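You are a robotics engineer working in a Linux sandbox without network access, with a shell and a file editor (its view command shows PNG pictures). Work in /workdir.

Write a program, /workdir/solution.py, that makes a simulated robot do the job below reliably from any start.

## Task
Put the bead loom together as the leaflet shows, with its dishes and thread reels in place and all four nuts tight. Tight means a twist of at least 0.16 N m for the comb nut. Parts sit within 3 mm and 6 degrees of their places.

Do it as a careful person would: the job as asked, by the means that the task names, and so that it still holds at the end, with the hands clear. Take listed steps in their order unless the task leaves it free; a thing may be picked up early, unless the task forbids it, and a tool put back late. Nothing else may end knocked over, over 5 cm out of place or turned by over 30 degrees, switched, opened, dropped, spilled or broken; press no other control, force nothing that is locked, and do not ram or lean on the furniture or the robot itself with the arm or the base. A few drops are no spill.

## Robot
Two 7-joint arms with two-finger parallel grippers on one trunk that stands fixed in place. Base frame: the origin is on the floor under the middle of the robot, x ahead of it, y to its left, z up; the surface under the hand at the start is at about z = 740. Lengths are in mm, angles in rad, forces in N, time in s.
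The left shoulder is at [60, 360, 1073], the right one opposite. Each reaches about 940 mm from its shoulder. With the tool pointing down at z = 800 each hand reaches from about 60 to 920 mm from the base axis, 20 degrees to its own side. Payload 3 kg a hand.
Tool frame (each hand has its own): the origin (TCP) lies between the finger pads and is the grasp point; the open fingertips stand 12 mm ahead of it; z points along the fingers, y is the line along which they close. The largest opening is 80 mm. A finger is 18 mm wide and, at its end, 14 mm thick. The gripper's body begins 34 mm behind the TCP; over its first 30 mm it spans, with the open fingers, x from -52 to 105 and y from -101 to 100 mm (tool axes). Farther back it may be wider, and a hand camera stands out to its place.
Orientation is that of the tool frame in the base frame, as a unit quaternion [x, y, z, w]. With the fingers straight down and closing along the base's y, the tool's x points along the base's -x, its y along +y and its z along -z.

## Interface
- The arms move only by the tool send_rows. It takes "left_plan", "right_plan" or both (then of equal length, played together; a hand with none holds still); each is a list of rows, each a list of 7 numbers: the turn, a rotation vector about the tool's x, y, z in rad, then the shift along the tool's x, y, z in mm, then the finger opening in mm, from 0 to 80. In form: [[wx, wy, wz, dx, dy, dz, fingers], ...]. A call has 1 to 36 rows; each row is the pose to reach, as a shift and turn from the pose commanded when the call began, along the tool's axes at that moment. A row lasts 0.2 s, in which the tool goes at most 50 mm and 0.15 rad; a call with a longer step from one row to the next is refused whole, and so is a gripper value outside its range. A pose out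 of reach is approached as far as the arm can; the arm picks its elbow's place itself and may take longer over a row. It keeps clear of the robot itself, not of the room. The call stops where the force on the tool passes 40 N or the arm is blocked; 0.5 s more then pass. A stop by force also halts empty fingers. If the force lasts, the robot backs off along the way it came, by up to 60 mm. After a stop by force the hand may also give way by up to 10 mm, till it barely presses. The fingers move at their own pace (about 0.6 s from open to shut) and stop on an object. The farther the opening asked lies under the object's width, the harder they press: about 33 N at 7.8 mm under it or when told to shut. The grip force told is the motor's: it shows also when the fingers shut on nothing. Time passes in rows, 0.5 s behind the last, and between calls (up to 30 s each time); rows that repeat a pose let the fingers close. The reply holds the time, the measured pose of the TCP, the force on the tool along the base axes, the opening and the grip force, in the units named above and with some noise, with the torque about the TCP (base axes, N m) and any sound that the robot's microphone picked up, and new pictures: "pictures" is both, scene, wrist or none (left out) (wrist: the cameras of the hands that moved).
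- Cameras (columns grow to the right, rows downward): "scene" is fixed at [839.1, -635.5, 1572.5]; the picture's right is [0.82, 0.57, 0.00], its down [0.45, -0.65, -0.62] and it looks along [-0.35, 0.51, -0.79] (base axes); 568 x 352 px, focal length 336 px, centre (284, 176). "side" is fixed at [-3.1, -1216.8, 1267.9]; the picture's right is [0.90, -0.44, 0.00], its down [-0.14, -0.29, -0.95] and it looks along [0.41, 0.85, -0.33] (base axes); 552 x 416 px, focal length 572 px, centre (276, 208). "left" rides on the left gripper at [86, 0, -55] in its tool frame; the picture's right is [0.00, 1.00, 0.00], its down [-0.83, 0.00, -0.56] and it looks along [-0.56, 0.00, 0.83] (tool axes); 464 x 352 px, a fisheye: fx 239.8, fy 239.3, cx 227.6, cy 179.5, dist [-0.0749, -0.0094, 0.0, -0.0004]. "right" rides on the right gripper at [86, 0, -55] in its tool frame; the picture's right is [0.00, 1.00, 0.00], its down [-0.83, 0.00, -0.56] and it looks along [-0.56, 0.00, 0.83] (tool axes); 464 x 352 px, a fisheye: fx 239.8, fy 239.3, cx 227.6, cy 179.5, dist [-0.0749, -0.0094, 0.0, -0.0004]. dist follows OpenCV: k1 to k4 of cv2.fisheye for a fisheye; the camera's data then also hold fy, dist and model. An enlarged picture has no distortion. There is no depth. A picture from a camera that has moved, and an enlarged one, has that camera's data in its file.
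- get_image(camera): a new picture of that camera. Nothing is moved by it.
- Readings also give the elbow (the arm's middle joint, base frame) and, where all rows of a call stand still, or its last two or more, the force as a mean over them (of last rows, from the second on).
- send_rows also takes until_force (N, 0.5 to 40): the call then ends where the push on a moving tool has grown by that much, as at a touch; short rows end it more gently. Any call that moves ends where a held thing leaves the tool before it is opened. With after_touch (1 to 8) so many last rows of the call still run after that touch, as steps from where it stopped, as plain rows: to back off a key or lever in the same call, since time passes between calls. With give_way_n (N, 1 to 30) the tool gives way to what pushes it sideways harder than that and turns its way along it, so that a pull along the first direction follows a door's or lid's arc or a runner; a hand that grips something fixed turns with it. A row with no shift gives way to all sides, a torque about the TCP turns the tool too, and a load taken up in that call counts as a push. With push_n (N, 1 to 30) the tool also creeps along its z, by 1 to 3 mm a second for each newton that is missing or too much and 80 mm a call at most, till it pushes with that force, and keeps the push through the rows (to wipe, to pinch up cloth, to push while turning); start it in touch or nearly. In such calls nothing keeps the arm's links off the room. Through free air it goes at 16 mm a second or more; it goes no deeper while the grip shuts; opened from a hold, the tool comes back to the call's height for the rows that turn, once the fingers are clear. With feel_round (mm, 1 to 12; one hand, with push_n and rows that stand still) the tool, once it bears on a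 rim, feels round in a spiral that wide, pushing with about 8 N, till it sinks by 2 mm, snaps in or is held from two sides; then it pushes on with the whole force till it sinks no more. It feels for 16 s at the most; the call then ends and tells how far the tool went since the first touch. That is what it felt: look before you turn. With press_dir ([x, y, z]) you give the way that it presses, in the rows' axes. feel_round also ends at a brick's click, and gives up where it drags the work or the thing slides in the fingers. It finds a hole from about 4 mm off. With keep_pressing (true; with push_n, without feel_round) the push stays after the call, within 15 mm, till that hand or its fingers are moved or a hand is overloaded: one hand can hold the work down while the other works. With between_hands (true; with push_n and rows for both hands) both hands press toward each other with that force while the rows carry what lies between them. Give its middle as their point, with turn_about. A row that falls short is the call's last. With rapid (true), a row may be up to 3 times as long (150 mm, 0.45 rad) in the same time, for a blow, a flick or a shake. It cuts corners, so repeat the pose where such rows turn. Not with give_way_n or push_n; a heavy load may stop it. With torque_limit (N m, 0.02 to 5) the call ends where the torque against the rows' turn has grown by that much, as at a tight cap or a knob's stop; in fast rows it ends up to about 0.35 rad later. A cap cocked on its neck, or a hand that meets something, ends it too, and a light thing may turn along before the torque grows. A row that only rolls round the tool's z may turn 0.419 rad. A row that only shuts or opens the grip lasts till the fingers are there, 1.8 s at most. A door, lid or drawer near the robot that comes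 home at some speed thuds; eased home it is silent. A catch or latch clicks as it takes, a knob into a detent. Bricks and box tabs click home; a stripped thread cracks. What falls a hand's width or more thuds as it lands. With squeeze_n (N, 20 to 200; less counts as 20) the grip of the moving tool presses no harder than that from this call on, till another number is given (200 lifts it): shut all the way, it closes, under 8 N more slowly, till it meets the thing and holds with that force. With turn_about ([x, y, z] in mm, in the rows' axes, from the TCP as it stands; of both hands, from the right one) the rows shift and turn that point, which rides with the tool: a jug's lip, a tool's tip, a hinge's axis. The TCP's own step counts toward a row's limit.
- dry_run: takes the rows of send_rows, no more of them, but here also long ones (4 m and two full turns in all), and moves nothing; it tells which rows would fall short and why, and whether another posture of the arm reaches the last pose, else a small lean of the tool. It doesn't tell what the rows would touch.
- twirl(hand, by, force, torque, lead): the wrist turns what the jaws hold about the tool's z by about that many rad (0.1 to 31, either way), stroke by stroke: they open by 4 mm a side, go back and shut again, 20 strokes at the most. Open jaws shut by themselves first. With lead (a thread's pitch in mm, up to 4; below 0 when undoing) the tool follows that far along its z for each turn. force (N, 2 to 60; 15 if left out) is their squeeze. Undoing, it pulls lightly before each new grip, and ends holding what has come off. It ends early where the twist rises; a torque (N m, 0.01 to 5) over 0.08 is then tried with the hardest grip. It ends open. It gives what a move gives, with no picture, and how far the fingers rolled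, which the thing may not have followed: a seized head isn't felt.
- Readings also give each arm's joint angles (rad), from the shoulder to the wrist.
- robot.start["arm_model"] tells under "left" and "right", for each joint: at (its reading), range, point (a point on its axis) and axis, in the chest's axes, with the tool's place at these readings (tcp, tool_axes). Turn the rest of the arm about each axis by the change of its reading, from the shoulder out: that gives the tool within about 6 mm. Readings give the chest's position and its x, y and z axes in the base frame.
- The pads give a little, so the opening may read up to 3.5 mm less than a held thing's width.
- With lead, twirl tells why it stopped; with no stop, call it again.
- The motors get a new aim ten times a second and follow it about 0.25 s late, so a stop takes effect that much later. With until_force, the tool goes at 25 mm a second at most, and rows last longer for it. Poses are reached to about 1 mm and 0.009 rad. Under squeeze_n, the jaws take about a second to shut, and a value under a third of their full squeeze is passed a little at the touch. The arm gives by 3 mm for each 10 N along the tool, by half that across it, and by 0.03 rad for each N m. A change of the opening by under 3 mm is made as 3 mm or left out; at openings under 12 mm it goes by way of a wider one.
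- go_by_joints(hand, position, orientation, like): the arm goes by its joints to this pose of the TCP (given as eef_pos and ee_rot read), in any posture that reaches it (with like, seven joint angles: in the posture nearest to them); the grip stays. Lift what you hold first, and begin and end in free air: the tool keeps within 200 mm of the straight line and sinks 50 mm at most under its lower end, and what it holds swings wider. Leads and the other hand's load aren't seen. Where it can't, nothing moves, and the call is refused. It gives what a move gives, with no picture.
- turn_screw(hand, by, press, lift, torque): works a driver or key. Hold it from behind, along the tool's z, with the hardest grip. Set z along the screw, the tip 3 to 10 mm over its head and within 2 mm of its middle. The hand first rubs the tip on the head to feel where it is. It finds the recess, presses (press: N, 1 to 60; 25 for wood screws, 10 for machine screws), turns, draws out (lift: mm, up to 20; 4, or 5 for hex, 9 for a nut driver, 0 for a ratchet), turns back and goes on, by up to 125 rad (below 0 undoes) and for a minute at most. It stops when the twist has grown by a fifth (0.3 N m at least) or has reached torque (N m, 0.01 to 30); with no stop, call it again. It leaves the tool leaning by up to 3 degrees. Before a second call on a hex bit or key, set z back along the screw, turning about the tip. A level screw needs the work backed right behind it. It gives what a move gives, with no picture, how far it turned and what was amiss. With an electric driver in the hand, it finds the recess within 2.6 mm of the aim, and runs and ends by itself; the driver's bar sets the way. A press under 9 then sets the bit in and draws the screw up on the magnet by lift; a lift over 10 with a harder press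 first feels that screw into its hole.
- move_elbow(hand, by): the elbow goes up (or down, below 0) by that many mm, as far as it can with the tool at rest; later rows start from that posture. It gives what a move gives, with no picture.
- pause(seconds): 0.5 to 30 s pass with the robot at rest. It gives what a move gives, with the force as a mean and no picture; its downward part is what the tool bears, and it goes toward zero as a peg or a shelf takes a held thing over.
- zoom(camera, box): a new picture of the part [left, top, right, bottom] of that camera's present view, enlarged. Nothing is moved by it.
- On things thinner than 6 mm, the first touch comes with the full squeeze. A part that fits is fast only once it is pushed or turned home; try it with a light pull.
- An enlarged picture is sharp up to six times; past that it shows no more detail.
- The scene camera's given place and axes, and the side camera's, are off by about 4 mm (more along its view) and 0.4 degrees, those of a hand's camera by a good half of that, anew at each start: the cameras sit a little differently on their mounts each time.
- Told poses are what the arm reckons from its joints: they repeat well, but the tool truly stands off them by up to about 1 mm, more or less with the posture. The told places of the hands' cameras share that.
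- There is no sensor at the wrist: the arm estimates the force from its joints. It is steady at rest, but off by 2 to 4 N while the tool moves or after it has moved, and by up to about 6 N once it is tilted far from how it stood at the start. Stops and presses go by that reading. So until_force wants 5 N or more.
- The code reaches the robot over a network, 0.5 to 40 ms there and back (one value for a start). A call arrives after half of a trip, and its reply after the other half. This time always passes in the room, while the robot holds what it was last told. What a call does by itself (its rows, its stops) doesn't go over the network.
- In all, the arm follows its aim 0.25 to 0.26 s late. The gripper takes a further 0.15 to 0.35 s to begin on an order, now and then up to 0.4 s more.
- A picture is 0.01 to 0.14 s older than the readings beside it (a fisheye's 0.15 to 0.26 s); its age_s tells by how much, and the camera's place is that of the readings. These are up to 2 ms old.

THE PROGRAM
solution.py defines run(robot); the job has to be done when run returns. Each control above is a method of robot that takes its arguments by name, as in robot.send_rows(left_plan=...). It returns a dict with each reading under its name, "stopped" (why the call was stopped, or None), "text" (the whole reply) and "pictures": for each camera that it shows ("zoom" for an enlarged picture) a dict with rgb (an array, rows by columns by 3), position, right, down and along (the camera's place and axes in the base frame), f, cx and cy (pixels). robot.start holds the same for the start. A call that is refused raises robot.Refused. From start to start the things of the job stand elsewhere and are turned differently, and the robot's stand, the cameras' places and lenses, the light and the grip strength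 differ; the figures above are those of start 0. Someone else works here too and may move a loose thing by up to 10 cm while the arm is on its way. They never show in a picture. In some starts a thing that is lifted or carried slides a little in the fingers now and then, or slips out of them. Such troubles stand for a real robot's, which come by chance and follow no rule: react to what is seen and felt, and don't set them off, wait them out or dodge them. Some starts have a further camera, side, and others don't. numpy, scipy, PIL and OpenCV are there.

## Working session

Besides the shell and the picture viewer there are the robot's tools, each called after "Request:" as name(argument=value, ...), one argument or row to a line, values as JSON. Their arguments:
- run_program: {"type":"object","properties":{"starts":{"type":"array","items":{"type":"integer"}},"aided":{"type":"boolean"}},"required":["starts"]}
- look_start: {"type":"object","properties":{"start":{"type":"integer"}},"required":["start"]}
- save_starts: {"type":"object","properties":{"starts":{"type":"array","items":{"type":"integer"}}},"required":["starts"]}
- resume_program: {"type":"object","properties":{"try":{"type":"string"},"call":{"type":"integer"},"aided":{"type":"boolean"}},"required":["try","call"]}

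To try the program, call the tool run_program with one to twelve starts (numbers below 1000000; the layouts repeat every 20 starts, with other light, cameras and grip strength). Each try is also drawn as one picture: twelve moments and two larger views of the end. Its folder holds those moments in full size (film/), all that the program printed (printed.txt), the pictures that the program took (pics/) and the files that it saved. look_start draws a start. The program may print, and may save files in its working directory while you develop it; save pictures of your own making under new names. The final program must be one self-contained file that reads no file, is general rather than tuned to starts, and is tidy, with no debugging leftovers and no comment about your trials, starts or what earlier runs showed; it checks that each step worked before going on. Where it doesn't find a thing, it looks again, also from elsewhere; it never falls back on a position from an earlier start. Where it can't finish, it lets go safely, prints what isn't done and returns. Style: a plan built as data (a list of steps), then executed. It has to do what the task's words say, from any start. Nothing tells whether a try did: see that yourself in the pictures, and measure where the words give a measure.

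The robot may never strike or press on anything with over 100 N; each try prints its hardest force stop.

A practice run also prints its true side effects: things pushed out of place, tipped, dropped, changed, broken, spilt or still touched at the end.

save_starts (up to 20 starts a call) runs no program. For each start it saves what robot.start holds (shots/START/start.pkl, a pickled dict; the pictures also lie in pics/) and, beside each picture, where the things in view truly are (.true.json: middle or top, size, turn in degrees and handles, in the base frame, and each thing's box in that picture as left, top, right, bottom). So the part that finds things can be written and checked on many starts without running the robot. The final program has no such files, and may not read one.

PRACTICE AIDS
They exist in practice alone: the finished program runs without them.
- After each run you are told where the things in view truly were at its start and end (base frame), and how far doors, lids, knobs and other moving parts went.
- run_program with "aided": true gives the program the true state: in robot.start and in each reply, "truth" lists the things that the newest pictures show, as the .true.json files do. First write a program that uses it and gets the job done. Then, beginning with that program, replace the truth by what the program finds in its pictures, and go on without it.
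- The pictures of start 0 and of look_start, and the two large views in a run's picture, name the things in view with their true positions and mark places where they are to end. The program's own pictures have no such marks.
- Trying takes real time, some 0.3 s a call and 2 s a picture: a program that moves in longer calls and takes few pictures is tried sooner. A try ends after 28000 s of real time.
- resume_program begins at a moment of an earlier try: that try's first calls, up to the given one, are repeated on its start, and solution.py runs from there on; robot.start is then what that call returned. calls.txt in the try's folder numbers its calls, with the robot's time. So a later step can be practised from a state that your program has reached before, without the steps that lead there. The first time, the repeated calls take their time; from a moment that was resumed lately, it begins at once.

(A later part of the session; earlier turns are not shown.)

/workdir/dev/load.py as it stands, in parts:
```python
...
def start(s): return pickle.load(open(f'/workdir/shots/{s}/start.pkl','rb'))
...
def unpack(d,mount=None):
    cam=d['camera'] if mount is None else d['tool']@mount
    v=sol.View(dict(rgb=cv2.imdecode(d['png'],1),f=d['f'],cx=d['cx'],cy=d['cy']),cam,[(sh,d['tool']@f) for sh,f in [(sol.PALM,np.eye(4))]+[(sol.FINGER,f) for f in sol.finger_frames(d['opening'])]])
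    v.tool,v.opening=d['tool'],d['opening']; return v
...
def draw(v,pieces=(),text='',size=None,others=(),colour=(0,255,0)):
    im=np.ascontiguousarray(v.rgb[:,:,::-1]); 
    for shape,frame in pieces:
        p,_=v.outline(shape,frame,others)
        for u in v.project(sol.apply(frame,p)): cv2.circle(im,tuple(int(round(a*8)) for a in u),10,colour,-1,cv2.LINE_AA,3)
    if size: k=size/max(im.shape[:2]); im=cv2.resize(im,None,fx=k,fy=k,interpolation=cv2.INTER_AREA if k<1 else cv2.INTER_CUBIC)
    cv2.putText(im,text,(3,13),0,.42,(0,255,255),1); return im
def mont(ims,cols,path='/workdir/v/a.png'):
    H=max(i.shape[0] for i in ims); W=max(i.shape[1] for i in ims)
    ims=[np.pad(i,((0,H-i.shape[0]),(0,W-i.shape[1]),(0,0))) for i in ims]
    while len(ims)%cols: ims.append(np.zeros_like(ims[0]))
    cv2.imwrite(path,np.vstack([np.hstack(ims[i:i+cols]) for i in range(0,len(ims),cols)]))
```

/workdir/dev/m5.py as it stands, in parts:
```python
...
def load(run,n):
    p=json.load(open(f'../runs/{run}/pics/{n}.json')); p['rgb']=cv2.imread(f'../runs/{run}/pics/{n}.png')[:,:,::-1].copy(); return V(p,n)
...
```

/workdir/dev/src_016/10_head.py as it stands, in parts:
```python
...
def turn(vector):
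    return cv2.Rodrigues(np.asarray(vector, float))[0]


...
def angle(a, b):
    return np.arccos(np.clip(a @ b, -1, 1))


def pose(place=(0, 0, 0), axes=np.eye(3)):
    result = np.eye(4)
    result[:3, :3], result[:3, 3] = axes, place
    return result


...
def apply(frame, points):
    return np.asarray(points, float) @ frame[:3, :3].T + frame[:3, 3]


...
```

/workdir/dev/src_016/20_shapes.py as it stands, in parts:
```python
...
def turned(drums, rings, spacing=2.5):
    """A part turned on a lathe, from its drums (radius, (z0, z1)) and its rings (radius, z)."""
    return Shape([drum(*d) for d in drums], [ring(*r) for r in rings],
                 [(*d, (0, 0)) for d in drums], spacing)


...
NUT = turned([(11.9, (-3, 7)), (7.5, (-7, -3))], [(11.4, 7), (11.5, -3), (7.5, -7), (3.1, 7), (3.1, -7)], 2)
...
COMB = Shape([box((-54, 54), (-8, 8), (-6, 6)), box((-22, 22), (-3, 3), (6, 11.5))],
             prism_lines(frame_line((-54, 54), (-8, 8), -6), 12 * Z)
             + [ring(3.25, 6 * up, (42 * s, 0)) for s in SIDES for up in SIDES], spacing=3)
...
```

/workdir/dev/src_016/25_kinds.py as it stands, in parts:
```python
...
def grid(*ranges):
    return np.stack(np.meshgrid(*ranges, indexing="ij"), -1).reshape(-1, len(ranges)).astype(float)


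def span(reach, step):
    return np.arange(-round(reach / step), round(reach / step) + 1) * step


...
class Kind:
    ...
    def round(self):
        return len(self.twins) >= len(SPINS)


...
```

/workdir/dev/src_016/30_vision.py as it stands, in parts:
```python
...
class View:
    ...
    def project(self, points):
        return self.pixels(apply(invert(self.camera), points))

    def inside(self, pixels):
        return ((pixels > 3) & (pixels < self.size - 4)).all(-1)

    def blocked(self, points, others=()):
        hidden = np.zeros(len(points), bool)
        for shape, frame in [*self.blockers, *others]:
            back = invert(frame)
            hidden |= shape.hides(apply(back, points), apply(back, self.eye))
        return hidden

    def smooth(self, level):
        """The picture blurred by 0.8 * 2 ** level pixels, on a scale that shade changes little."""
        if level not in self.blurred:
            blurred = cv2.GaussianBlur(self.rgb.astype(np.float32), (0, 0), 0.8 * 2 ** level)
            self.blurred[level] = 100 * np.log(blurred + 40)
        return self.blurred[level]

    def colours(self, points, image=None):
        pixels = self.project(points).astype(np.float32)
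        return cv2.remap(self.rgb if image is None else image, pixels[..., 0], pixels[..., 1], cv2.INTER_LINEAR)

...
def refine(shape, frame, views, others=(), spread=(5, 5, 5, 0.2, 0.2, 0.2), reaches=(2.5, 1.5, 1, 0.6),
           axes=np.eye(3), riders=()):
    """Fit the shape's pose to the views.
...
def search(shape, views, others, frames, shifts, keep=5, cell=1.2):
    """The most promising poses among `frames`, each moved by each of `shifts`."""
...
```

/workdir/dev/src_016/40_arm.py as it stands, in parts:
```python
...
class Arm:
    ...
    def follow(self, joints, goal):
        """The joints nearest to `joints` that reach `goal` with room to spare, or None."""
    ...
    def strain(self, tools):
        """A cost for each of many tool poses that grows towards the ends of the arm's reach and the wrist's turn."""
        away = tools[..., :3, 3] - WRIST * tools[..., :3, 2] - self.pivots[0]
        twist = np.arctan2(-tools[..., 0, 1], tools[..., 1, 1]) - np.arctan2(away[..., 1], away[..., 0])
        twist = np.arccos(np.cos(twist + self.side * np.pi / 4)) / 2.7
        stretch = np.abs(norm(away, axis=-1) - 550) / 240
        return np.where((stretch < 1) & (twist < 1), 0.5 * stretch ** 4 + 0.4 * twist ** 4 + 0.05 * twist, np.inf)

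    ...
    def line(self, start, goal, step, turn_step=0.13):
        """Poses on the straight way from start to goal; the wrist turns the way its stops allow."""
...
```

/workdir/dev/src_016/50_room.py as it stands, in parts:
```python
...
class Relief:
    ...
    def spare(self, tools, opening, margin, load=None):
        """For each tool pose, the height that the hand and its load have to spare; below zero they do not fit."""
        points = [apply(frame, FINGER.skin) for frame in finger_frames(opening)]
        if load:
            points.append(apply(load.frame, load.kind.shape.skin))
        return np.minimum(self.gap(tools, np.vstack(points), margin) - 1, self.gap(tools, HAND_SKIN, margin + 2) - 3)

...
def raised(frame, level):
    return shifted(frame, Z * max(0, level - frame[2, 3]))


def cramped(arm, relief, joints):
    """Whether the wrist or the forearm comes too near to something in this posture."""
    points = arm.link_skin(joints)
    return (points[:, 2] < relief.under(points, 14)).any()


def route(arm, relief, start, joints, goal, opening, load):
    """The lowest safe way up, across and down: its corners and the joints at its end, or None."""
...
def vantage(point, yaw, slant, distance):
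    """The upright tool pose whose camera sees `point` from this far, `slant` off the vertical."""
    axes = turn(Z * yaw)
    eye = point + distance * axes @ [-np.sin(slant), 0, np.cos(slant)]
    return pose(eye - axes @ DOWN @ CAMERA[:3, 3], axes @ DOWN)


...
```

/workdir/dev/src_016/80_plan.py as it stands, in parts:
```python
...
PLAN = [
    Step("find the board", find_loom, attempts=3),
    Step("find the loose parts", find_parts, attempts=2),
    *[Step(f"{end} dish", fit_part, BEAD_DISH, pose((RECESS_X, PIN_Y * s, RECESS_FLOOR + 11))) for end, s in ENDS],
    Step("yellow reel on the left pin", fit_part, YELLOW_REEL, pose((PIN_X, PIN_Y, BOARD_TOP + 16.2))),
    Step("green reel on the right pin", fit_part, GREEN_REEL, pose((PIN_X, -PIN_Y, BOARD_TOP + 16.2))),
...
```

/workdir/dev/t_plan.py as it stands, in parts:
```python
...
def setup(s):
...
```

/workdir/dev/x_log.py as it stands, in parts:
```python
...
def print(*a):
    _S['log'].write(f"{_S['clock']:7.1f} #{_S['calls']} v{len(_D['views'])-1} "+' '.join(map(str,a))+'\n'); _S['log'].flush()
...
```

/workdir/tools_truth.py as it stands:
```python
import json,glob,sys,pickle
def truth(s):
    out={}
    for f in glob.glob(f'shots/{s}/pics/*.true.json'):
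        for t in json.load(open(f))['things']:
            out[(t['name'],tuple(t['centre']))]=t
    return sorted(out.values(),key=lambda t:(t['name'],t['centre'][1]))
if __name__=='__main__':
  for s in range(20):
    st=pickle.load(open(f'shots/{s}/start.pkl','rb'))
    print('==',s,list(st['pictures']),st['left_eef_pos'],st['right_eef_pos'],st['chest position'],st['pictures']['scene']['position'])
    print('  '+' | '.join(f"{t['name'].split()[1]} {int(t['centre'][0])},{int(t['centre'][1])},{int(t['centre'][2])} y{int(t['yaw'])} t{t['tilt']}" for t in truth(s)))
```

```bash
cd /workdir/runs; sed -n '/1340.8/,/1381/p' 016_start7/log.txt | cut -c1-200 | head -14; echo; sed -n '/638.8/,/1021/p' 016_start16/log.txt | cut -c1-170 | grep -v elbow
```

```text
 1340.8 #1037 v181   confirm [0.74 0.83 0.18] [ 0.09 -0.15 -0.  ] 0.47 TRUE-err [ 0.26 -0.87  5.62] tilt 180
 1340.8 #1037 v181 far right nut on its stud: the comb nut has to be looked for
 1347.1 #1045 v183   identify [ 589.   -176.03  866.81] comb nut 0.72 [ 588.51 -176.84  857.7 ] tilt 0 TRUE-err [ 0.51 -0.84 -3.3 ] tilt 180
 1347.1 #1045 v183   take comb nut right cost 0.22 lean 0 yaw 0 [ 588.51 -176.84  857.7 ]
 1356.8 #1053 v185   refit [ 0.09 -0.05 -0.13] [-0.   -0.    0.01] 0.74 0.73 TRUE-err [ 0.6  -0.89 -3.43] tilt 180
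 1364.8 #1059 v185   held 23.0 [ 0.35 -0.    7.93]
 1367.9 #1063 v186   inhand [-0.07  0.04  0.  ] [-0.    0.01 -0.  ] 0.66 TRUE-err [ 0.41 -0.68 -2.83] tilt 180
 1369.4 #1065 v187   tray [-0.33 -0.   -0.14] [ 0.03 -0.01 -0.16] z 740.4 share 0.65
 1374.3 #1068 v187   slide True [ 0.06  0.08 -1.61] F [1.2 1.9 1.4] calls 3
 1378.2 #1072 v188   confirm [0.76 0.42 0.  ] [-0.02 -0.08  0.01] 0.51 TRUE-err [ 0.93 -0.87  5.48] tilt 180
 1378.2 #1072 v188 == near right nut on its stud real 1467 cpu 189
 1378.2 #1072 v188   take comb nut right cost 1.62 lean 30 yaw 0 [ 312.58 -429.96  747.25]
 1378.2 #1072 v188 near right nut on its stud: the right camera finds no viewpoint
 1378.2 #1072 v188   take comb nut right cost 1.62 lean 30 yaw 0 [ 312.58 -429.96  747.25]

  638.8 #527 v92   DROP warp roller at [ -1.05 141.72 126.39]
  638.8 #527 v92 left roller: the left arm did not get where it should: left the tool
  646.0 #536 v94   identify [644.53 226.91 788.29] warp roller 0.65 [644.71 226.74 810.77] tilt 90 TRUE-err [ 0.71 -0.26 -1.23] tilt 90
  657.6 #540 v95   identify [644.71 226.74 810.77] warp roller 0.00 [685.45 197.13 804.92] tilt 0 TRUE-err [ 41.45 -29.87  -7.08] tilt 90
  785.6 #666 v122   identify [679.53 399.19 784.  ] warp roller 0.46 [671.21 380.07 769.57] tilt 90 TRUE-err [ 27.21 153.07 -42.43] tilt 90
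  801.5 #677 v124   identify [ 679.53 -132.81  784.  ] warp roller 0.46 [ 672.24 -131.32  773.28] tilt 74 TRUE-err [147.24  38.68   1.28] tilt 90
  818.6 #688 v126   identify [679.53 303.19 784.  ] warp roller 0.46 [671.17 302.44 774.54] tilt 75 TRUE-err [ 27.17  75.44 -37.46] tilt 90
  835.4 #699 v128   identify [ 679.53 -220.81  784.  ] warp roller 0.26 [ 671.7  -213.86  783.23] tilt 90 TRUE-err [146.7  -43.86  11.23] tilt 90
  852.9 #710 v130   identify [623.53 211.19 788.29] warp roller 0.46 [642.92 227.15 801.61] tilt 90 TRUE-err [ -1.08   0.15 -10.39] tilt 90
  852.9 #710 v130   take warp roller left cost 2.05 lean 7 yaw -0 [ 525.42 -169.76  772.  ]
  866.4 #718 v132   refit [-0.69  0.19 -0.98] [-0.    0.01  0.18] 0.72 0.79 TRUE-err [-0.27  0.43 -0.98] tilt 90
  876.1 #726 v132   held 22.8 [ 0.47 -0.    7.58]
  881.8 #730 v133   inhand [-0.11 -0.06 -0.29] [0.   0.07 0.  ] 0.80 TRUE-err [-0.2  -0.5  -0.07] tilt 90
  883.4 #732 v134   tray [-0.05  0.09 -1.32] [-0.02 -0.02  0.04] z 739.0 share 0.72
  892.4 #739 v134   slide False [ 2.07 -1.48 15.06] F [-0.2  1.6  1.7] calls 7
  892.4 #739 v134 left roller: the warp roller did not go in
  897.6 #744 v135   inhand [-1.27 -0.08 -8.68] [-0.02  1.07 -0.15] 0.84 TRUE-err [-0.08 -0.14 -0.4 ] tilt 90
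  901.1 #748 v136   inhand [-0.04  0.01 -0.12] [-0.01 -0.23 -0.05] 0.84 TRUE-err [-0.08 -0.03 -0.26] tilt 89
  902.6 #750 v137   tray [ 0.18 -0.15 -0.13] [ 0.    0.01 -0.02] z 738.9 share 0.73
  927.6 #758 v137     send_rows {'push_n': 8, 'feel_round': 2, 'press_dir': [0.15354921295277715, 0.0018401104066243972, 0.9881392883573014]}  {'the left tool went since 
  927.6 #758 v137   slide False [ 1.49  1.4  24.4 ] F [-1.9  0.5  7.2] calls 8
  927.6 #758 v137 left roller: the warp roller did not go in
  932.7 #763 v138   inhand [ 0.03 -0.02  0.01] [-0.    0.27 -0.03] 0.81 TRUE-err [ 0.29 -0.14 -0.18] tilt 90
  934.2 #765 v139   tray [-0.67  0.54  0.15] [-0.01 -0.01  0.01] z 739.1 share 0.74
  959.1 #773 v139     send_rows {'push_n': 8, 'feel_round': 2, 'press_dir': [0.1574864708958052, -0.00015796035195166016, 0.987521132195819]}  {'the left tool went since 
  959.1 #773 v139   slide False [ 1.73 -2.36 24.03] F [3.2 1.2 6.5] calls 8
  959.1 #773 v139 left roller: the warp roller did not go in
  973.8 #779 v139   set down [515.95  64.88 768.21] tilt 81
  973.8 #779 v139 left roller: the warp roller has to be looked for
  981.0 #787 v141   identify [515.95  64.88 764.  ] warp roller 0.74 [516.    67.32 763.54] tilt 90 TRUE-err [ 0.    0.32 -0.46] tilt 90
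  981.0 #787 v141   take warp roller left cost 1.09 lean 15 yaw -90 [516.    67.32 763.54]
  993.4 #795 v143   refit [-0.15  0.19 -0.46] [-0.01  0.   -0.01] 0.72 0.72 TRUE-err [-0.15  0.51 -0.92] tilt 90
 1003.2 #803 v143   held 22.8 [4.07 0.   6.89]
 1009.9 #807 v144   inhand [ 0.32 -0.07  2.22] [-0.02  0.24 -0.07] 0.81 TRUE-err [-0.53  0.22  0.06] tilt 90
 1011.4 #809 v145   tray [0.26 0.01 0.03] [ 0.01  0.   -0.03] z 739.1 share 0.73
 1020.0 #816 v145   slide False [ 2.19 -0.49 19.33] F [-1.4  2.4  0.8] calls 7
 1020.0 #816 v145 left roller: the warp roller did not go in
 1025.2 #821 v146   inhand [-1.44 -0.02 -5.14] [-0.02  0.65 -0.08] 0.86 TRUE-err [-0.39  0.4  -0.2 ] tilt 91
 1028.6 #825 v147   inhand [-0.01  0.04  0.05] [-0.01  0.02 -0.04] 0.85 TRUE-err [-0.63  0.25  0.13] tilt 90
 1030.1 #827 v148   tray [-0.18 -0.11  0.19] [ 0.01  0.01 -0.01] z 739.2 share 0.78
 1055.4 #835 v148     send_rows {'push_n': 8, 'feel_round': 2, 'press_dir': [0.2889506792324078, -0.0, 0.9573439846633656]}  {'the left tool went since the first touch': 
 1055.4 #835 v148   slide False [ 1.35  1.94 20.62] F [-1.6  1.2  7.9] calls 8
 1055.4 #835 v148 left roller: the warp roller did not go in
 1060.6 #840 v149   inhand [-1.13  0.03 -3.61] [0.01 1.1  0.02] 0.85 TRUE-err [-1.03 -0.44 -0.48] tilt 91
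 1074.3 #845 v149   set down [514.82  65.99 768.42] tilt 98
 1074.3 #845 v149 left roller: the warp roller has to be looked for
 1080.9 #853 v151   identify [514.82  65.99 764.  ] warp roller 0.72 [514.21  67.52 763.89] tilt 90 TRUE-err [-0.79  0.52 -0.11] tilt 90
 1090.5 #857 v152   identify [514.21  67.52 763.89] warp roller 0.71 [514.34  67.74 763.56] tilt 90 TRUE-err [-0.66  0.74 -0.44] tilt 90
 1090.5 #857 v152   take warp roller left cost 1.21 lean 8 yaw -60 [514.34  67.74 763.56]
 1104.8 #865 v154   refit [-0.02 -0.2  -0.53] [ 0.01  0.01 -0.02] 0.73 0.75 TRUE-err [-0.68  0.54 -0.97] tilt 90
 1110.9 #869 v154   held 22.8 [ 0.11 -0.    6.64]
 1118.1 #873 v155   inhand [-0.01 -0.02 -0.22] [ 0.01 -0.13 -0.11] 0.73 TRUE-err [-0.33  0.03 -0.46] tilt 90
 1119.6 #875 v156   tray [ 0.42 -0.06  0.1 ] [-0.01  0.06 -0.08] z 739.4 share 0.72
 1127.6 #882 v156   slide False [ 1.59 -0.73 21.53] F [1.3 1.4 1. ] calls 7
 1127.6 #882 v156 left roller: the warp roller did not go in
 1132.9 #887 v157   inhand [-0.42  0.   -2.77] [-0.    0.43  0.01] 0.79 TRUE-err [-0.34  0.22 -0.06] tilt 89
 1136.4 #891 v158   inhand [ 0.03  0.02 -0.01] [ 0.    0.03 -0.03] 0.80 TRUE-err [-0.84  0.2  -0.45] tilt 89
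 1137.8 #893 v159   tray [ 0.36  0.09 -0.16] [ 0.01 -0.01 -0.05] z 739.2 share 0.75
 1163.0 #901 v159     send_rows {'push_n': 8, 'feel_round': 2, 'press_dir': [-0.12970977762181415, -0.003991070080671204, 0.9915439702549308]}  {'the left tool went since
 1163.0 #901 v159   slide False [ 1.05 -1.84 18.4 ] F [3.7 2.  7.5] calls 8
 1163.0 #901 v159 left roller: the warp roller did not go in
 1168.2 #906 v160   inhand [ 0.28  0.05 -5.67] [ 0.01  0.68 -0.11] 0.83 TRUE-err [-0.55 -0.46  0.51] tilt 89
 1177.2 #910 v161   inhand [-0.   -0.05 -0.  ] [-0.   -0.01  0.02] 0.82 TRUE-err [-0.57 -0.5   0.42] tilt 89
 1178.6 #912 v162   tray [-0.19 -0.29  0.24] [ 0.01 -0.05  0.03] z 739.4 share 0.72
 1203.5 #920 v162     send_rows {'push_n': 8, 'feel_round': 2, 'press_dir': [-0.10580376992750905, 0.002208200316741855, 0.9943845765700952]}  {'the left tool went since 
 1203.5 #920 v162   slide False [ 1.71  1.75 24.02] F [-1.1 -0.3  8.3] calls 8
 1203.5 #920 v162 left roller: the warp roller did not go in
 1217.2 #926 v162   set down [516.06  65.19 767.83] tilt 82
 1217.2 #926 v162 left roller: the warp roller has to be looked for
 1217.2 #926 v162 == hands clear real 1584 cpu 177
 1221.3 #929 v162 Not done: left roller; right roller; left comb; right comb; far left nut on its stud; near left nut on its stud; far right nut on its stud; near right n
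```

```bash
cd /workdir/runs; sed -n '/1270.3/,/1340.8/p' 016_start7/log.txt | cut -c1-170 | grep -v elbow; cd ../dev; cat > t_ev.py <<'E'
"""t_ev.py run v1 v2 ...: draw the events that end at these views"""
from load import *; import sol
run=sys.argv[1]; D=pickle.load(open(f'runs/{run}/out.pkl','rb')); ims=[]; size=int(os.environ.get('S',330))
for a in sys.argv[2:]:
    raw=a.endswith('r'); n=int(a.rstrip('r')); E=[e for e in D['events'] if e[1][-1]==n]
    if not E or raw: ims.append(draw(unpack(D['views'][n]),[],f'v{n}',size)); continue
    tag,idx,pieces=E[-1]
    for i in idx: ims.append(draw(unpack(D['views'][i]),[(getattr(sol,n),f) for n,f in pieces],f'v{i} {tag}',size))
mont(ims,min(len(ims),int(os.environ.get('C',4))))
E
python t_ev.py 016_start7 172r 173r 173 182r 183r 181r 188r
```

```text
 1270.3 #984 v171   DROP comb nut at [-67.15  77.68 142.22]
 1270.3 #984 v171 far right nut on its stud: the right arm did not get where it should: left the tool
 1287.0 #996 v173   identify [477.79  12.66 764.  ] comb nut 0.31 [481.86  10.52 765.74] tilt 49 TRUE-err [89.86  5.52  6.74] tilt 180
 1303.5 #1008 v176   identify [394.78   4.85 764.  ] comb nut 0.78 [392.16   4.44 755.22] tilt 0 TRUE-err [ 0.16 -0.56 -3.78] tilt 180
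 1303.5 #1008 v176   take comb nut right cost 0.85 lean 0 yaw 75 [392.16   4.44 755.22]
 1320.1 #1019 v178   refit [ 1.02 -0.49  0.75] [-0.01  0.   -0.01] 0.73 0.69 TRUE-err [ 1.17 -1.04 -3.03] tilt 180
 1326.2 #1023 v178   held 22.3 [ 0.15 -0.   11.53]
 1329.7 #1027 v179   inhand [-0.09 -0.05  0.03] [-0.01  0.    0.  ] 0.67 TRUE-err [ 0.53 -0.7  -2.96] tilt 180
 1331.2 #1029 v180   tray [ 0.44 -0.04  0.11] [-0.09  0.    0.03] z 740.5 share 0.61
 1337.1 #1033 v180   slide True [ 0.14 -0.05 -1.88] F [ 0.2 -0.1  0.4] calls 4
 1340.8 #1037 v181   confirm [0.74 0.83 0.18] [ 0.09 -0.15 -0.  ] 0.47 TRUE-err [ 0.26 -0.87  5.62] tilt 180
```

View /workdir/v/a.png

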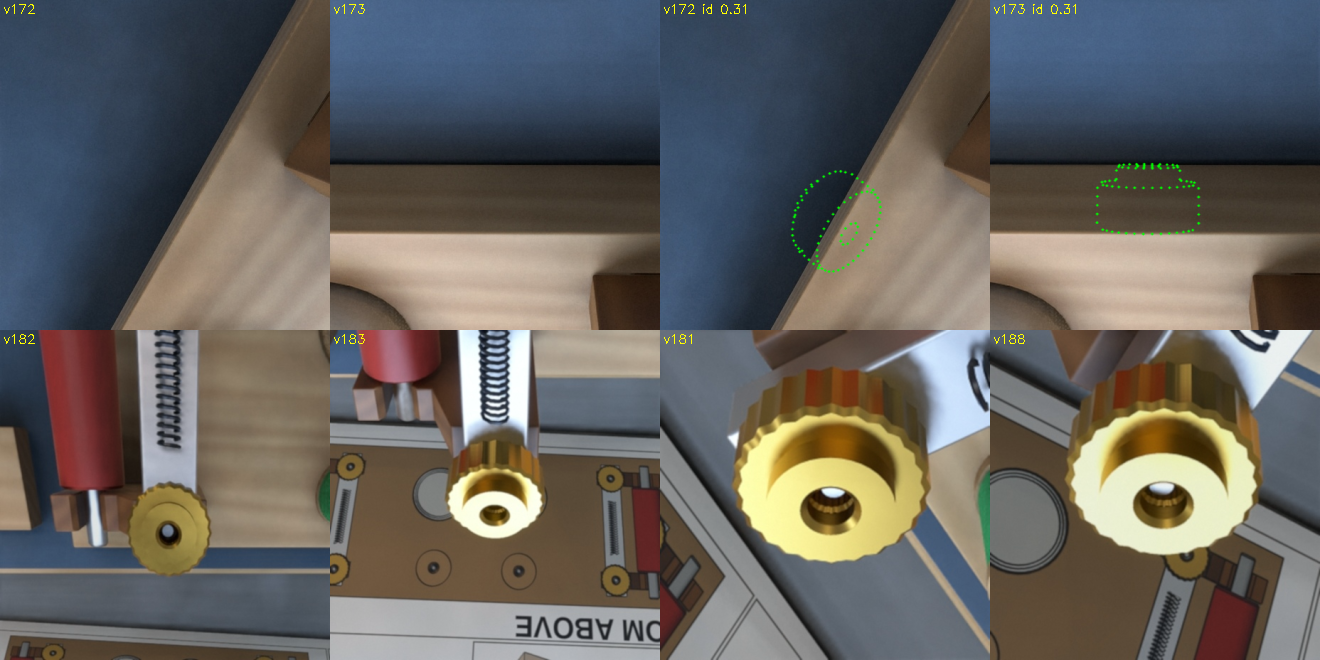

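```bash
cd /workdir/dev; cat > t_flip.py <<'E'
from load import *; from sol import *; import sol,glob
def ids(pat,name):
    for run in sorted(glob.glob(pat)):
        D=pickle.load(open(run+'/out.pkl','rb'))
        for tag,idx,pieces in D['events']:
            if tag.startswith('id') and pieces and pieces[0][0]==name and float(tag.split()[1])>0.6: yield run,idx,[unpack(D['views'][i]) for i in idx],pieces[0][1]
if __name__=='__main__':
  N2=turned([(11.9, (-3, 7)), (7.5, (-7, -3))], [(11.4, 7), (11.5, -3), (7.5,-3.05),(7.5, -7), (3.1, 7), (3.1, -7)], 2)
  for run,idx,views,f in ids('runs/016*','NUT'):
    out=[]
    for S in(NUT,N2):
        a=refine(S,f,views,reaches=(1.5,1,.6)); b=refine(S,f@pose(4*Z,turn(X*np.pi)),views,reaches=(1.5,1,.6)); out.append(f'{a.evidence:.2f} {b.evidence:.2f} ({a.share:.2f} {b.share:.2f})')
    if a.evidence-b.evidence<0.9: print(run[5:],idx,f[:3,3],f'{np.degrees(angle(f[:3,2],Z)):.0f}',*out)
E
OMP_NUM_THREADS=1 python t_flip.py
```

```text
016_start7 [175, 176] [392.16   4.44 755.22] 0 4.49 3.90 (0.78 0.69) 4.49 4.14 (0.78 0.69)
016_start7 [182, 183] [ 588.51 -176.84  857.7 ] 0 4.11 3.56 (0.75 0.66) 4.11 3.74 (0.75 0.66)
```

```bash
cd /workdir/runs; for s in 0 4 7 9 14 15 19; do echo "# $s"; grep -E "DROP|identify.*(loom|warp|None)|set down|held thing|for$|slide False" 016_start$s/log.txt | grep -v "did not get" | sed -E 's/ +#[0-9]+//; s/identify \[[^]]*\]/id/; s/TRUE-err/E/; s/(loom|warp) //; s/ +/ /g; s/\.[0-9]+([] ])/\1/g' | cut -c1-100 | uniq -f1 | awk '{printf "%s | ", $0} END{print ""}' | sed 's/the [a-z ]*has to be looked for/LOST/g'; done
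```

```text
# 0
 284 v41 DROP bead dish at [ 74 -273 46 ] |  474 v65 DROP cheek at [ 35 314 67] |  484 v67 id cheek 0 [630 250 771] tilt 0 E [ 0 0 -0] tilt 0 |  659 v89 DROP roller at [ -60 -198 125] |  667 v91 id roller 0 [ 556 -262 773] tilt 71 E [-0 -0 -0] tilt 109 |  732 v98 DROP comb at [-119 195 71] |  739 v100 id comb 0 [475 131 764] tilt 3 E [ 0 0 -0] tilt 0 |  791 v107 DROP comb at [-121 -196 106] |  798 v109 id comb 0 [ 474 -260 764] tilt 177 E [-0 -0 -6] tilt 0 |  841 v111 set down [452 -64 806] tilt 94 |  841 v111 right comb: LOST |  856 v113 id comb 0 [497 -51 814] tilt 90 E [-94 -98 -36] tilt 0 |  865 v115 id comb 0 [497 -41 765] tilt 92 E [117 58 8] tilt 13 |  880 v118 id comb 0 [ 378 -100 753] tilt 167 E [ 1 -0 -6] tilt 13 |  921 v120 set down [454 -66. 806] tilt 94 |  921 v120 right comb: LOST |  938 v122 id comb 0 [494 -79 816] tilt 90 E [91 22 55] tilt 0 |  947 v124 id comb 0 [413 -83 757] tilt 180 E [12 18 -6] tilt 0 |  955 v125 id comb 0 [ 400 -103 757] tilt 179 E [-0 -1 -6] tilt 0 |  1002 v127 set down [455 -64 758 ] tilt 180 |  1002 v127 right comb: LOST |  1014 v129 id comb 0 [455 -64 758] tilt 179 E [-0 -0 -5] tilt 0 |  1058 v131 set down [455 -62 805] tilt 94 |  1058 v131 right comb: LOST |  1073 v133 id comb 0 [495 -80 816] tilt 90 E [ 36 -23 10] tilt 90 |  1082 v135 id comb 0 [457 -60 800] tilt 90 E [ 1 -0 -5] tilt 90 |  1099 v137 right comb: LOST |  1115 v139 id comb 0 [455 -60 805] tilt 90 E [-0 -0 -0] tilt 90 |  1303 v163 slide False [1 1 6] F [3. 0 1. ] calls 7 | 
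# 4
 394 v56 DROP cheek at [ 40 125 74] |  404 v58 id cheek 0 [537 60 775] tilt 0 E [ 0 -0 -0] tilt 0 |  439 v63 id cheek 0 [514 105 796 ] tilt 90 E [-20 78 -15 ] tilt 0 |  455 v66 id cheek 0 [425 59 778] tilt 107 E [0 0 0] tilt 108 |  519 v73 DROP cheek at [ 34 -314 37 ] |  580 v79 DROP cheek at [-70 124 111 ] |  594 v81 id cheek 0 [458 58 781 ] tilt 0 E [ 6 -0 5 ] tilt 0 |  602 v82 id cheek 0 [445 7 798 ] tilt 90 E [ -9 -18 -11 ] tilt 0 |  622 v85 id cheek 0 [413 62 775] tilt 105 E [ 0 0 -0] tilt 106 |  673 v87 set down [376 -36 757] tilt 90 |  673 v87 near right cheek: LOST |  682 v89 id cheek 0 [376 -35 758] tilt 90 E [0 0 0] tilt 90 |  730 v91 set down [ 367 -123 767] tilt 4 |  730 v91 near right cheek: LOST |  747 v93 id cheek 0 [ 367 -121 767] tilt 0 E [ 0 0 -0] tilt 0 |  845 v105 DROP roller at [-120 -254 55] |  855 v107 id roller 0 [ 375 -318 771 ] tilt 90 E [ 0 1 -0 ] tilt 90 |  917 v114 DROP comb at [-120 195 49 ] |  933 v116 id comb 0 [374 130 764] tilt 178 E [ 0 0 -5] tilt 0 |  1014 v123 DROP comb at [-130 97 142] |  1030 v125 id comb 0 [334 50 757] tilt 180 E [ 0 0 -5 ] tilt 0 |  1080 v127 set down [354 -65 757] tilt 180 |  1080 v127 right comb: LOST |  1086 v129 id comb 0 [354 -65 758] tilt 180 E [-0 0 -5] tilt 0 |  1130 v131 set down [356 -64 806] tilt 94 |  1130 v131 right comb: LOST |  1147 v133 id comb 0 [396 -50 816] tilt 87 E [ 44 -53 55] tilt 180 |  1165 v135 id comb 0 [354 -22 763 ] tilt 180 E [ -0 -25 0] tilt 180 |  1172 v136 id comb 0 [355 3 763] tilt 178 E [0 0 0] tilt 180 |  1210 v138 set down [353 -63 805] tilt 94 |  1210 v138 right comb: LOST |  1223 v140 id comb 0 [401 -85 818] tilt 98 E [ 51 -22 12] tilt 90 |  1233 v142 id comb 0 [351 -61 800] tilt 90 E [-2 3 -5] tilt 90 |  1272 v146 slide False [ 0 0 22] F [2 1 0] calls 3 |  1302 v148 slide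 False [ 0 -0 22] F [1 0 7] calls 7 |  1321 v149 set down [356. -64 772] tilt 17 |  1321 v149 right comb: LOST |  1329 v151 id comb 0 [355 -72 763] tilt 180 E [-0 0 -0] tilt 180 |  1370 v153 set down [353 -65 806] tilt 94 |  1370 v153 right comb: LOST |  1388 v155 id comb 0 [401 -81 818] tilt 99 E [ 52 -15 12] tilt 90 |  1397 v157 id comb 0 [350 -66 804] tilt 89 E [ 0 0 -1] tilt 90 |  1581 v180 set down [355 -64 761] tilt 25 |  1581 v180 near right nut on its stud: LOST | 
# 7
 451 v61 DROP cheek at [ 34 315 68] |  461 v63 id cheek 0 [580 250 771] tilt 0 E [ 0 -0 -0] tilt 0 |  550 v75 DROP cheek at [ 35 -315 68] |  560 v77 id cheek 0 [ 580 -380 772] tilt 0 E [ 0 -0 0] tilt 0 |  614 v85 DROP roller at [-118 254 55] |  630 v87 id roller 0 [425 189 772] tilt 89 E [ 0 -0 0] tilt 90 |  698 v94 DROP roller at [-118 -255 79] |  707 v96 id roller 0 [ 426 -320 771] tilt 90 E [ 0 -0 -0] tilt 90 |  718 v97 id roller 0 [ 426 -320 772] tilt 90 E [ 0 -0 0] tilt 90 |  785 v104 DROP comb at [-119 195 71] |  793 v106 id comb 0 [425 130 764 ] tilt 178 E [ 0 -0 -6] tilt 0 |  868 v113 set down [412 -64 806] tilt 94 |  868 v113 right comb: LOST |  878 v115 id comb 0 [459 -75 807] tilt 90 E [131 -28 51] tilt 81 |  888 v117 id comb 0 [447 -96 766] tilt 90 E [119 -49 10] tilt 81 |  903 v120 id comb 0 [323 -49 751 ] tilt 90 E [-0 0 -4 ] tilt 81 |  950 v130 id comb 0 [325 -50 755] tilt 90 E [ 0 -1 -0] tilt 81 |  959 v132 id comb 0 [325 -47 745] tilt 4 E [-0 -0 -7] tilt 81 |  1008 v142 id comb 0 [325 -50 747] tilt 87 E [ 0 -1 -8] tilt 81 |  1018 v144 id comb 0 [324 -50 758] tilt 81 E [ 0 -1 3] tilt 81 |  1025 v145 id comb 0 [325 -48 755] tilt 81 E [0 0 0] tilt 81 |  1063 v147 set down [412 -65 806] tilt 90 |  1063 v147 right comb: LOST |  1078 v149 id comb 0 [453 -49 818] tilt 99 E [42 9 11] tilt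 90 |  1087 v151 id comb 0 [413 -59 802] tilt 90 E [ 2 -0 -3] tilt 90 |  1129 v156 slide False [ 0 -0 17] F [0 0 0] calls 4 |  1270 v171 DROP comb nut at [-67 77 142] |  1340 v181 far right nut on its stud: LOST | 
# 9
 240 v37 send_rows {} stopped in row 11 (left hand): the held thing left the tool; the commanded pos |  470 v67 DROP cheek at [-11 200 70] |  481 v69 id cheek 0 [583 136 767] tilt 0 E [ 0 0 -0] tilt 0 |  547 v76 DROP cheek at [ 35 -215 68] |  557 v78 id cheek 0 [ 631 -279 771] tilt 0 E [ 1 -0 -0] tilt 0 |  616 v85 DROP cheek at [ 18 -277 68 ] |  626 v87 id cheek 0 [ 617 -342 787] tilt 0 E [ 0 -1 -0] tilt 0 |  688 v94 DROP roller at [-119 255 79] |  695 v96 id roller 0 [474 190 771] tilt 91 E [-0 0 -0] tilt 90 |  798 v108 DROP comb at [-119 195 77] |  806 v110 id comb 0 [475 130 764] tilt 178 E [ 0 0 -6] tilt 0 |  876 v117 DROP comb at [-120 172 53] |  890 v119 id comb 0 [474 98 757] tilt 180 E [ 0 -0 -6] tilt 0 |  926 v121 set down [455 -65 757] tilt 180 |  926 v121 right comb: LOST |  937 v123 id comb 0 [455 -65 758] tilt 0 E [ 0 -0 -0] tilt 0 |  959 v125 send_rows {} stopped in row 6 (right hand): the held thing left the tool; the commanded po |  969 v127 id comb 0 [463 -71 758] tilt 2 E [ 0 -0 0] tilt 0 |  1045 v134 DROP comb nut at [ 11 91 139] |  1117 v143 send_rows {} stopped in row 14 (right hand): the held thing left the tool; the commanded  |  1194 v152 DROP comb nut at [-102 380 94 ] |  1250 v159 near right nut on its stud: LOST |  1262 v161 near right nut on its stud: LOST |  1273 v163 near right nut on its stud: LOST |  1284 v165 near right nut on its stud: LOST |  1292 v167 near right nut on its stud: LOST |  1300 v169 near right nut on its stud: LOST |  1311 v171 near right nut on its stud: LOST |  1322 v173 near right nut on its stud: LOST |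  1330 v175 near right nut on its stud: LOST |  1338 v177 near right nut on its stud: LOST |  1349 v179 near right nut on its stud: LOST |  1360 v181 near right nut on its stud: LOST | 
# 14
 474 v74 DROP cheek at [-26 162 73] |  484 v76 id cheek 0 [569 135 781] tilt 90 E [ 0 -1 0] tilt 90 |  527 v80 slide False [ 0 0 15] F [-1. 1 1] calls 7 |  564 v85 DROP cheek at [ 37 -276 68] |  573 v87 id cheek 0 [ 632 -341 787] tilt 0 E [-0 0 -0] tilt 0 |  637 v94 DROP cheek at [-54 87 158] |  647 v96 id cheek 0 [574 10 806] tilt 90 E [-0 -0 1] tilt 90 |  684 v98 set down [422 -47 760] tilt 90 |  684 v98 near right cheek: LOST |  698 v100 id cheek 0 [421 -48 758] tilt 91 E [-0 -0 -0] tilt 90 |  753 v102 set down [470 -32 758] tilt 90 |  753 v102 near right cheek: LOST |  769 v104 id cheek 0 [470 -32 757] tilt 90 E [ 0 -0 -0] tilt 90 |  820 v106 set down [ 462 -122 769] tilt 4 |  820 v106 near right cheek: LOST |  835 v108 id cheek 0 [ 461 -143 757] tilt 90 E [-0 -0 -0] tilt 90 |  891 v110 set down [470 -31 757] tilt 90 |  891 v110 near right cheek: LOST |  900 v112 id cheek 0 [470 -31 757] tilt 90 E [-0 -0 -0] tilt 90 |  951 v114 set down [ 460. -123 768] tilt 4 |  951 v114 near right cheek: LOST |  967 v116 id cheek 0 [ 459 -121 767] tilt 0 E [-0. -0 -0] tilt 0 |  1078 v128 DROP roller at [ -90 -226 126] |  1085 v130 id roller 0 [ 505 -283 763] tilt 91 E [-0 -0 -0] tilt 90 |  1085 v130 right roller: LOST |  1096 v132 id roller 0 [ 505 -283 764] tilt 89 E [-0 -0 0] tilt 90 |  1096 v132 right roller: LOST |  1107 v134 id roller 0 [ 505 -283 764] tilt 89 E [-0 -0 0] tilt 90 |  1107 v134 right roller: LOST |  1118 v136 id roller 0 [ 504 -283 764] tilt 92 E [-1 -0 0] tilt 90 |  1118 v136 right roller: LOST |  1128 v138 id roller 0 [ 505 -283 762] tilt 90 E [-0 -0 -1] tilt 90 |  1128 v138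 right roller: LOST |  1138 v140 id roller 0 [ 505 -283 763] tilt 89 E [-0 -0 -0] tilt 90 |  1138 v140 right roller: LOST |  1150 v142 id roller 0 [ 504 -283 764] tilt 89 E [-1 -0 0] tilt 90 |  1150 v142 right roller: LOST |  1160 v144 id roller 0 [ 505 -283 763] tilt 89 E [-0 -0 -0] tilt 90 |  1160 v144 right roller: LOST |  1171 v146 id roller 0 [ 505 -283 762] tilt 90 E [-0 -0 -1] tilt 90 |  1171 v146 right roller: LOST |  1182 v148 id roller 0 [ 505 -283 763] tilt 91 E [-0 -0 -0] tilt 90 |  1182 v148 right roller: LOST |  1193 v150 id roller 0 [ 504 -283 764] tilt 91 E [-1 -0 0] tilt 90 |  1193 v150 right roller: LOST | 
# 15
 256 v41 DROP bead dish at [ 89 -245 67] |  411 v60 set down [415 -14 758] tilt 0 |  411 v60 nuts out of the loom's way: LOST |  655 v90 DROP roller at [ -0 -141 110] |  663 v92 id roller 0 [ 551 -157 800] tilt 32 E [ 6 -0 -11] tilt 90 |  780 v119 id roller 0 [586 220. 769] tilt 90 E [ 41 93. -42] tilt 90 |  793 v121 id roller 0 [570 278 781] tilt 90 E [ 25 151 -30] tilt 90 |  809 v123 id roller 0 [ 571 -230 771] tilt 75 E [ 26 -73 -40] tilt 90 |  821 v125 id roller 0 [ 571 -307 781 ] tilt 90 E [ 26 -150 -30 ] tilt 90 |  835 v127 id roller 0 [ 444 -209 756] tilt 76 E [-100 -52 -55] tilt 90 |  955 v153 id roller 0 [ 571 -230 772] tilt 75 E [ 26 -73 -39] tilt 90 |  972 v155 id roller 0 [571 278 781] tilt 90 E [ 26 151 -30] tilt 90 |  987 v157 id roller 0 [ 571 -306 782] tilt 90 E [ 26 -149 -29] tilt 90 |  1004 v159 id roller 0 [563 224 792] tilt 66 E [ 18 97 -19] tilt 90 |  1055 v169 id roller 0 [ 543 -156 812] tilt 90 E [-1 0 0] tilt 90 |  1295 v197 set down [414 -15 761] tilt 25 |  1295 v197 near right nut on its stud: LOST | 
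# 19
 485 v66 DROP cheek at [ 34 -215 67] |  494 v68 id cheek 0 [ 580 -180 771] tilt 0 E [ 0 0 -0] tilt 0 |  624 v85 DROP roller at [-119 -255 54] |  632 v87 id roller 0 [ 424 -220 772] tilt 91 E [-0 0 0] tilt 90 |  688 v94 DROP comb at [-118 194 108] |  695 v96 id comb 0 [426 228 764] tilt 178 E [ 0 -1 -5] tilt 0 |  771 v103 DROP comb at [-119 194 47] |  788 v105 id comb 0 [426 228 764 ] tilt 3 E [ 0 -0 -0] tilt 0 | 
```

```bash
cd /workdir/dev; cat > t_vp.py <<'E'
from t_plan import *
room=setup(7)
for st in PLAN[:-3]:
    if st.action is fit_part:
        part=min((p for p in room.parts if p.kind is st.kind and not p.seated),key=lambda p:-p.frame[0,3]); part.frame,part.seated=room.tray@st.seat,True
nut=[p for p in room.parts if not p.seated]; print([p.frame[:3,3] for p in nut])
arm=room.arms[1]; print(arm.limits.T)
D=pickle.load(open('runs/016_start7/out.pkl','rb')); t=D['views'][188]['tool']; j=arm.joints
for f in arm.line(arm.aim,t,30): j=arm.follow(j,f)
arm.aim,arm.joints=t,j; print(j)
relief=room.relief(); mid=nut[0].frame[:3,3]
for yaw in(0,.5,-.5,1,1.5):
  for d in(143,213):
    tool=vantage(mid,yaw,0.12,d); print(yaw,d,tool[:3,3],arm.strain(tool),relief.spare(tool[None],36,10),route(arm,relief,arm.aim,arm.joints,tool,36,None))
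E
python t_vp.py | cut -c1-200 | grep -v '^ *\['
```

```text
0 143 [ 381.88 -430.    833.97] 0.3592170389508086 [68.97] None
0 213 [ 373.5  -430.    903.47] 0.4094539566273454 [138.47] None
0.5 143 [ 373.45 -396.98  833.97] 0.446569505646443 [68.97] None
0.5 213 [ 366.09 -400.99  903.47] 0.4948202830187179 [138.47] None
-0.5 143 [ 373.45 -463.02  833.97] 0.3689147776594627 [68.97] None
-0.5 213 [ 366.09 -459.01  903.47] 0.41951848374246303 [138.47] None
1 143 [ 350.22 -372.04  833.97] inf [68.97] None
1 213 [ 345.69 -379.09  903.47] inf [138.47] None
1.5 143 [ 317.87 -361.29  833.97] inf [68.97] None
1.5 213 [ 317.28 -369.65  903.47] inf [138.47] None
```

```bash
cd /workdir/dev; cat >> t_vp.py <<'E'
print('LIM',arm.limits.T.tolist()); print('J',arm.joints)
goal=vantage(mid,0,0.12,143); start=arm.aim; lvl=start[2,3]; cs=[start,raised(start,lvl),raised(goal,lvl),goal]; j=arm.joints; arm.limits=arm.limits+[-1,1]
for f in (f for a,b in zip(cs,cs[1:]) for f in arm.line(a,b,60,.25)): j=arm.follow(j,f); print('P',f[:3,3],j,cramped(arm,relief,j))
E
python t_vp.py | grep -E '^(LIM|J|P)'
```

```text
LIM [[-2.86234, -1.72788, -2.86234, 0.10472, -2.86234, -0.57596, -3.64774], [2.86234, 1.72788, 2.86234, 3.03687, 2.86234, 3.12414, 2.07694]]
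J [ 0.19  0.23  0.14  2.19 -0.05  0.72 -0.15]
P [ 587.7 -176.7  922.8] [ 0.19  0.23  0.14  2.19 -0.05  0.72 -0.15] False
P [ 553.4  -218.92  922.8 ] [ 0.16  0.12  0.12  2.35 -0.02  0.67 -0.14] False
P [ 519.09 -261.13  922.8 ] [ 0.12  0.01  0.09  2.49  0.    0.63 -0.13] False
P [ 484.79 -303.35  922.8 ] [ 0.08 -0.1   0.05  2.63  0.01  0.61 -0.13] False
P [ 450.49 -345.57  922.8 ] [ 0.03 -0.21  0.    2.74  0.    0.6  -0.14] False
P [ 416.18 -387.78  922.8 ] [-0.03 -0.31 -0.05  2.85 -0.03  0.6  -0.15] False
P [ 381.88 -430.    922.8 ] [-0.12 -0.4  -0.11  2.93 -0.07  0.62 -0.16] False
P [ 381.88 -430.    878.39] [-0.12 -0.24 -0.12  2.95 -0.07  0.43 -0.17] False
P [ 381.88 -430.    833.97] [-0.1  -0.05 -0.13  2.94 -0.03  0.25 -0.2 ] False
```

```bash
cd /workdir/dev; cat > t_m.py <<'E'
"""t_m.py run:view[r] ... montage across runs"""
from load import *; import sol
ims=[]; size=int(os.environ.get('S',300)); C={}
for a in sys.argv[1:]:
    run,n=a.split(':'); D=C.setdefault(run,None) or pickle.load(open(f'runs/{run}/out.pkl','rb')); C[run]=D
    raw=n.endswith('r'); n=int(n.rstrip('r')); E=[e for e in D['events'] if n in e[1]]
    ims.append(draw(unpack(D['views'][n]),[] if raw or not E else [(getattr(sol,k),f) for k,f in E[-1][2]],a[4:],size))
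mont(ims,min(len(ims),int(os.environ.get('C',4))))
E
python t_m.py 016_start4:115r 016_start4:116r 016_start4:150r 016_start4:151r 016_start4:156r 016_start4:157r 016_start7:143r 016_start7:144r
```

```text
(no output)
```

View /workdir/v/a.png

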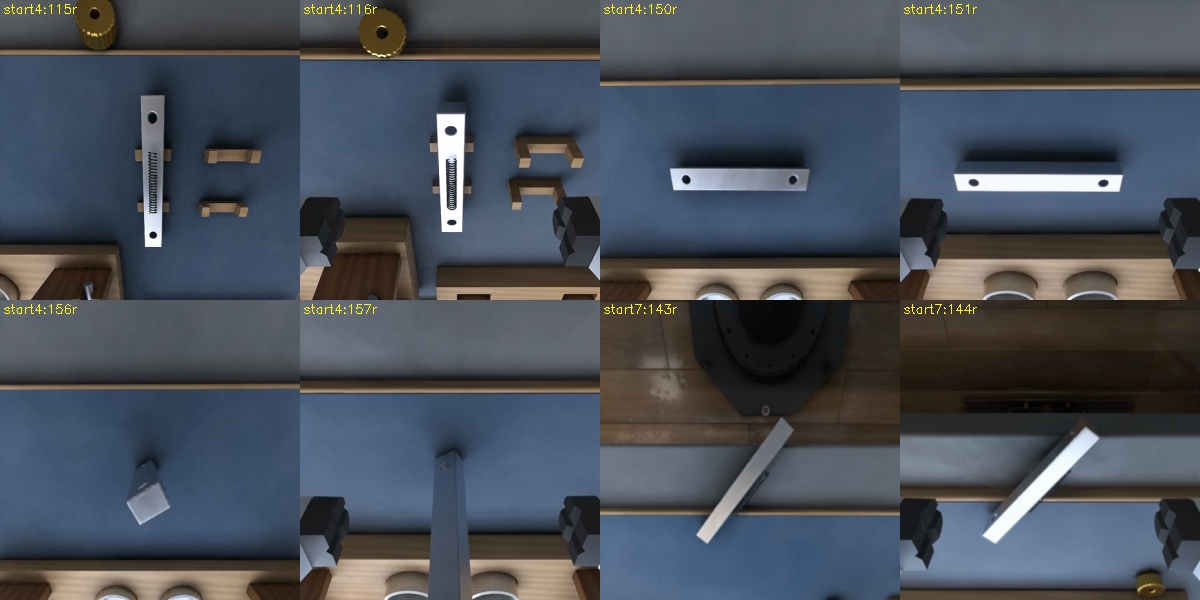

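```bash
cd /workdir/dev; cat > t_coil.py <<'E'
from t_flip import *
def ripple(frame,views):
    out=[]
    for view in views:
        row=[]
        for y,z in((0,11.5),(-2.5,9),(2.5,9)):
            pts=apply(frame,grid(span(19,0.5),[y],[z]))
            seen=~view.blocked(pts,[(COMB,frame)])&view.inside(view.project(pts))
            if seen.mean()>0.7:
                c=view.colours(pts[None],view.smooth(0))[0].mean(1); row.append(round(float(np.median(np.abs(c[3:]-c[:-3])[seen[3:]])),1))
        out.append(row)
    return out
for run,idx,views,f in ids('runs/016*','COMB'):
    print(run[9:],idx[-1],f'{np.degrees(angle(f[:3,2],Z)):.0f}',ripple(f,views),'|',ripple(f@pose(axes=turn(X*np.pi)),views))
E
OMP_NUM_THREADS=1 python t_coil.py
```

```text
start0 100 3 [[12.2], [9.4]] | [[], []]
start0 109 177 [[], []] | [[10.3], [5.8]]
start0 118 167 [[], []] | [[6.5], [9.5]]
start0 124 180 [[], []] | [[7.2], [5.1]]
start0 125 179 [[], [], []] | [[15.0], [15.8], [12.0]]
start0 129 179 [[], []] | [[7.4], [6.1]]
start0 135 90 [[], []] | [[], [4.8]]
start0 139 90 [[], []] | [[], [5.2]]
start19 96 178 [[], []] | [[15.9], [8.4]]
start19 105 3 [[13.8], [7.7]] | [[], []]
start4 116 178 [[], []] | [[18.0], [16.5]]
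start4 125 180 [[], []] | [[14.2], [17.6]]
start4 129 180 [[], []] | [[9.7], [6.3]]
start4 136 178 [[], [], []] | [[0.5], [1.6], [0.2]]
start4 142 90 [[1.5], [0.5]] | [[], []]
start4 151 180 [[], []] | [[0.9], [0.2]]
start4 157 89 [[], []] | [[1.1], [0.4]]
start7 106 178 [[], []] | [[18.5], [11.7]]
start7 145 81 [[3.9], [], []] | [[], [2.2], [1.2]]
start7 151 90 [[], []] | [[4.1], [0.6]]
start9 110 178 [[], []] | [[10.8], [4.9]]
start9 119 180 [[], []] | [[9.7], [5.3]]
start9 123 0 [[12.8], [15.7]] | [[], []]
start9 127 2 [[14.8], [11.5]] | [[], []]
```

```bash
cd /workdir/runs; cat > ../dev/stats.py <<'E'
import re,glob,sys,collections,numpy as np
S=collections.defaultdict(list)
for f in sorted(glob.glob(f'/workdir/runs/{sys.argv[1]}*/log.txt')):
    step=''
    for l in open(f):
        m=re.search(r'== (.*) real',l)
        if m: step=next((w for w in('dish','reel','cheek','roller','comb','tight','nut') if w in m.group(1)),'x')
        m=re.search(r' (confirm|refit|inhand) \[.*?\] \[.*?\] (\d\.\d\d)( \d\.\d\d)?',l)
        if m:
            S[m.group(1),step].append(float(m.group(2)))
            if m.group(3): S['refit2',step].append(float(m.group(3)))
        m=re.search(r' tray .* share (\d\.\d\d)',l)
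        if m: S['board',step].append(float(m.group(1)))
for k in sorted({k[0] for k in S}):
    print(k,' | '.join(f"{s} {' '.join(f'{int(x*100)}' for x in sorted(v)[:3])} ~{int(np.median(v)*100)}" for (kk,s),v in S.items() if kk==k))
E
python ../dev/stats.py 016
```

```text
board dish 75 75 79 ~83 | reel 64 67 72 ~78 | cheek 62 63 64 ~73 | roller 72 72 72 ~77 | comb 65 69 70 ~74 | nut 61 65 66 ~70
confirm dish 89 89 90 ~91 | reel 81 85 86 ~88 | cheek 78 79 80 ~84 | roller 72 80 82 ~84 | comb 73 75 77 ~82 | nut 47 51 71 ~76
inhand dish 65 75 76 ~80 | reel 80 86 87 ~88 | cheek 74 75 77 ~83 | roller 70 72 72 ~80 | comb 51 56 56 ~78 | nut 66 67 72 ~81
refit dish 78 79 85 ~88 | reel 74 81 81 ~84 | cheek 61 69 72 ~83 | roller 67 71 72 ~75 | comb 60 70 73 ~83 | nut 73 73 74 ~78
refit2 dish 81 81 82 ~90 | reel 76 86 87 ~88 | cheek 59 75 75 ~83 | roller 70 71 72 ~77 | comb 53 68 73 ~81 | nut 69 70 72 ~77
```

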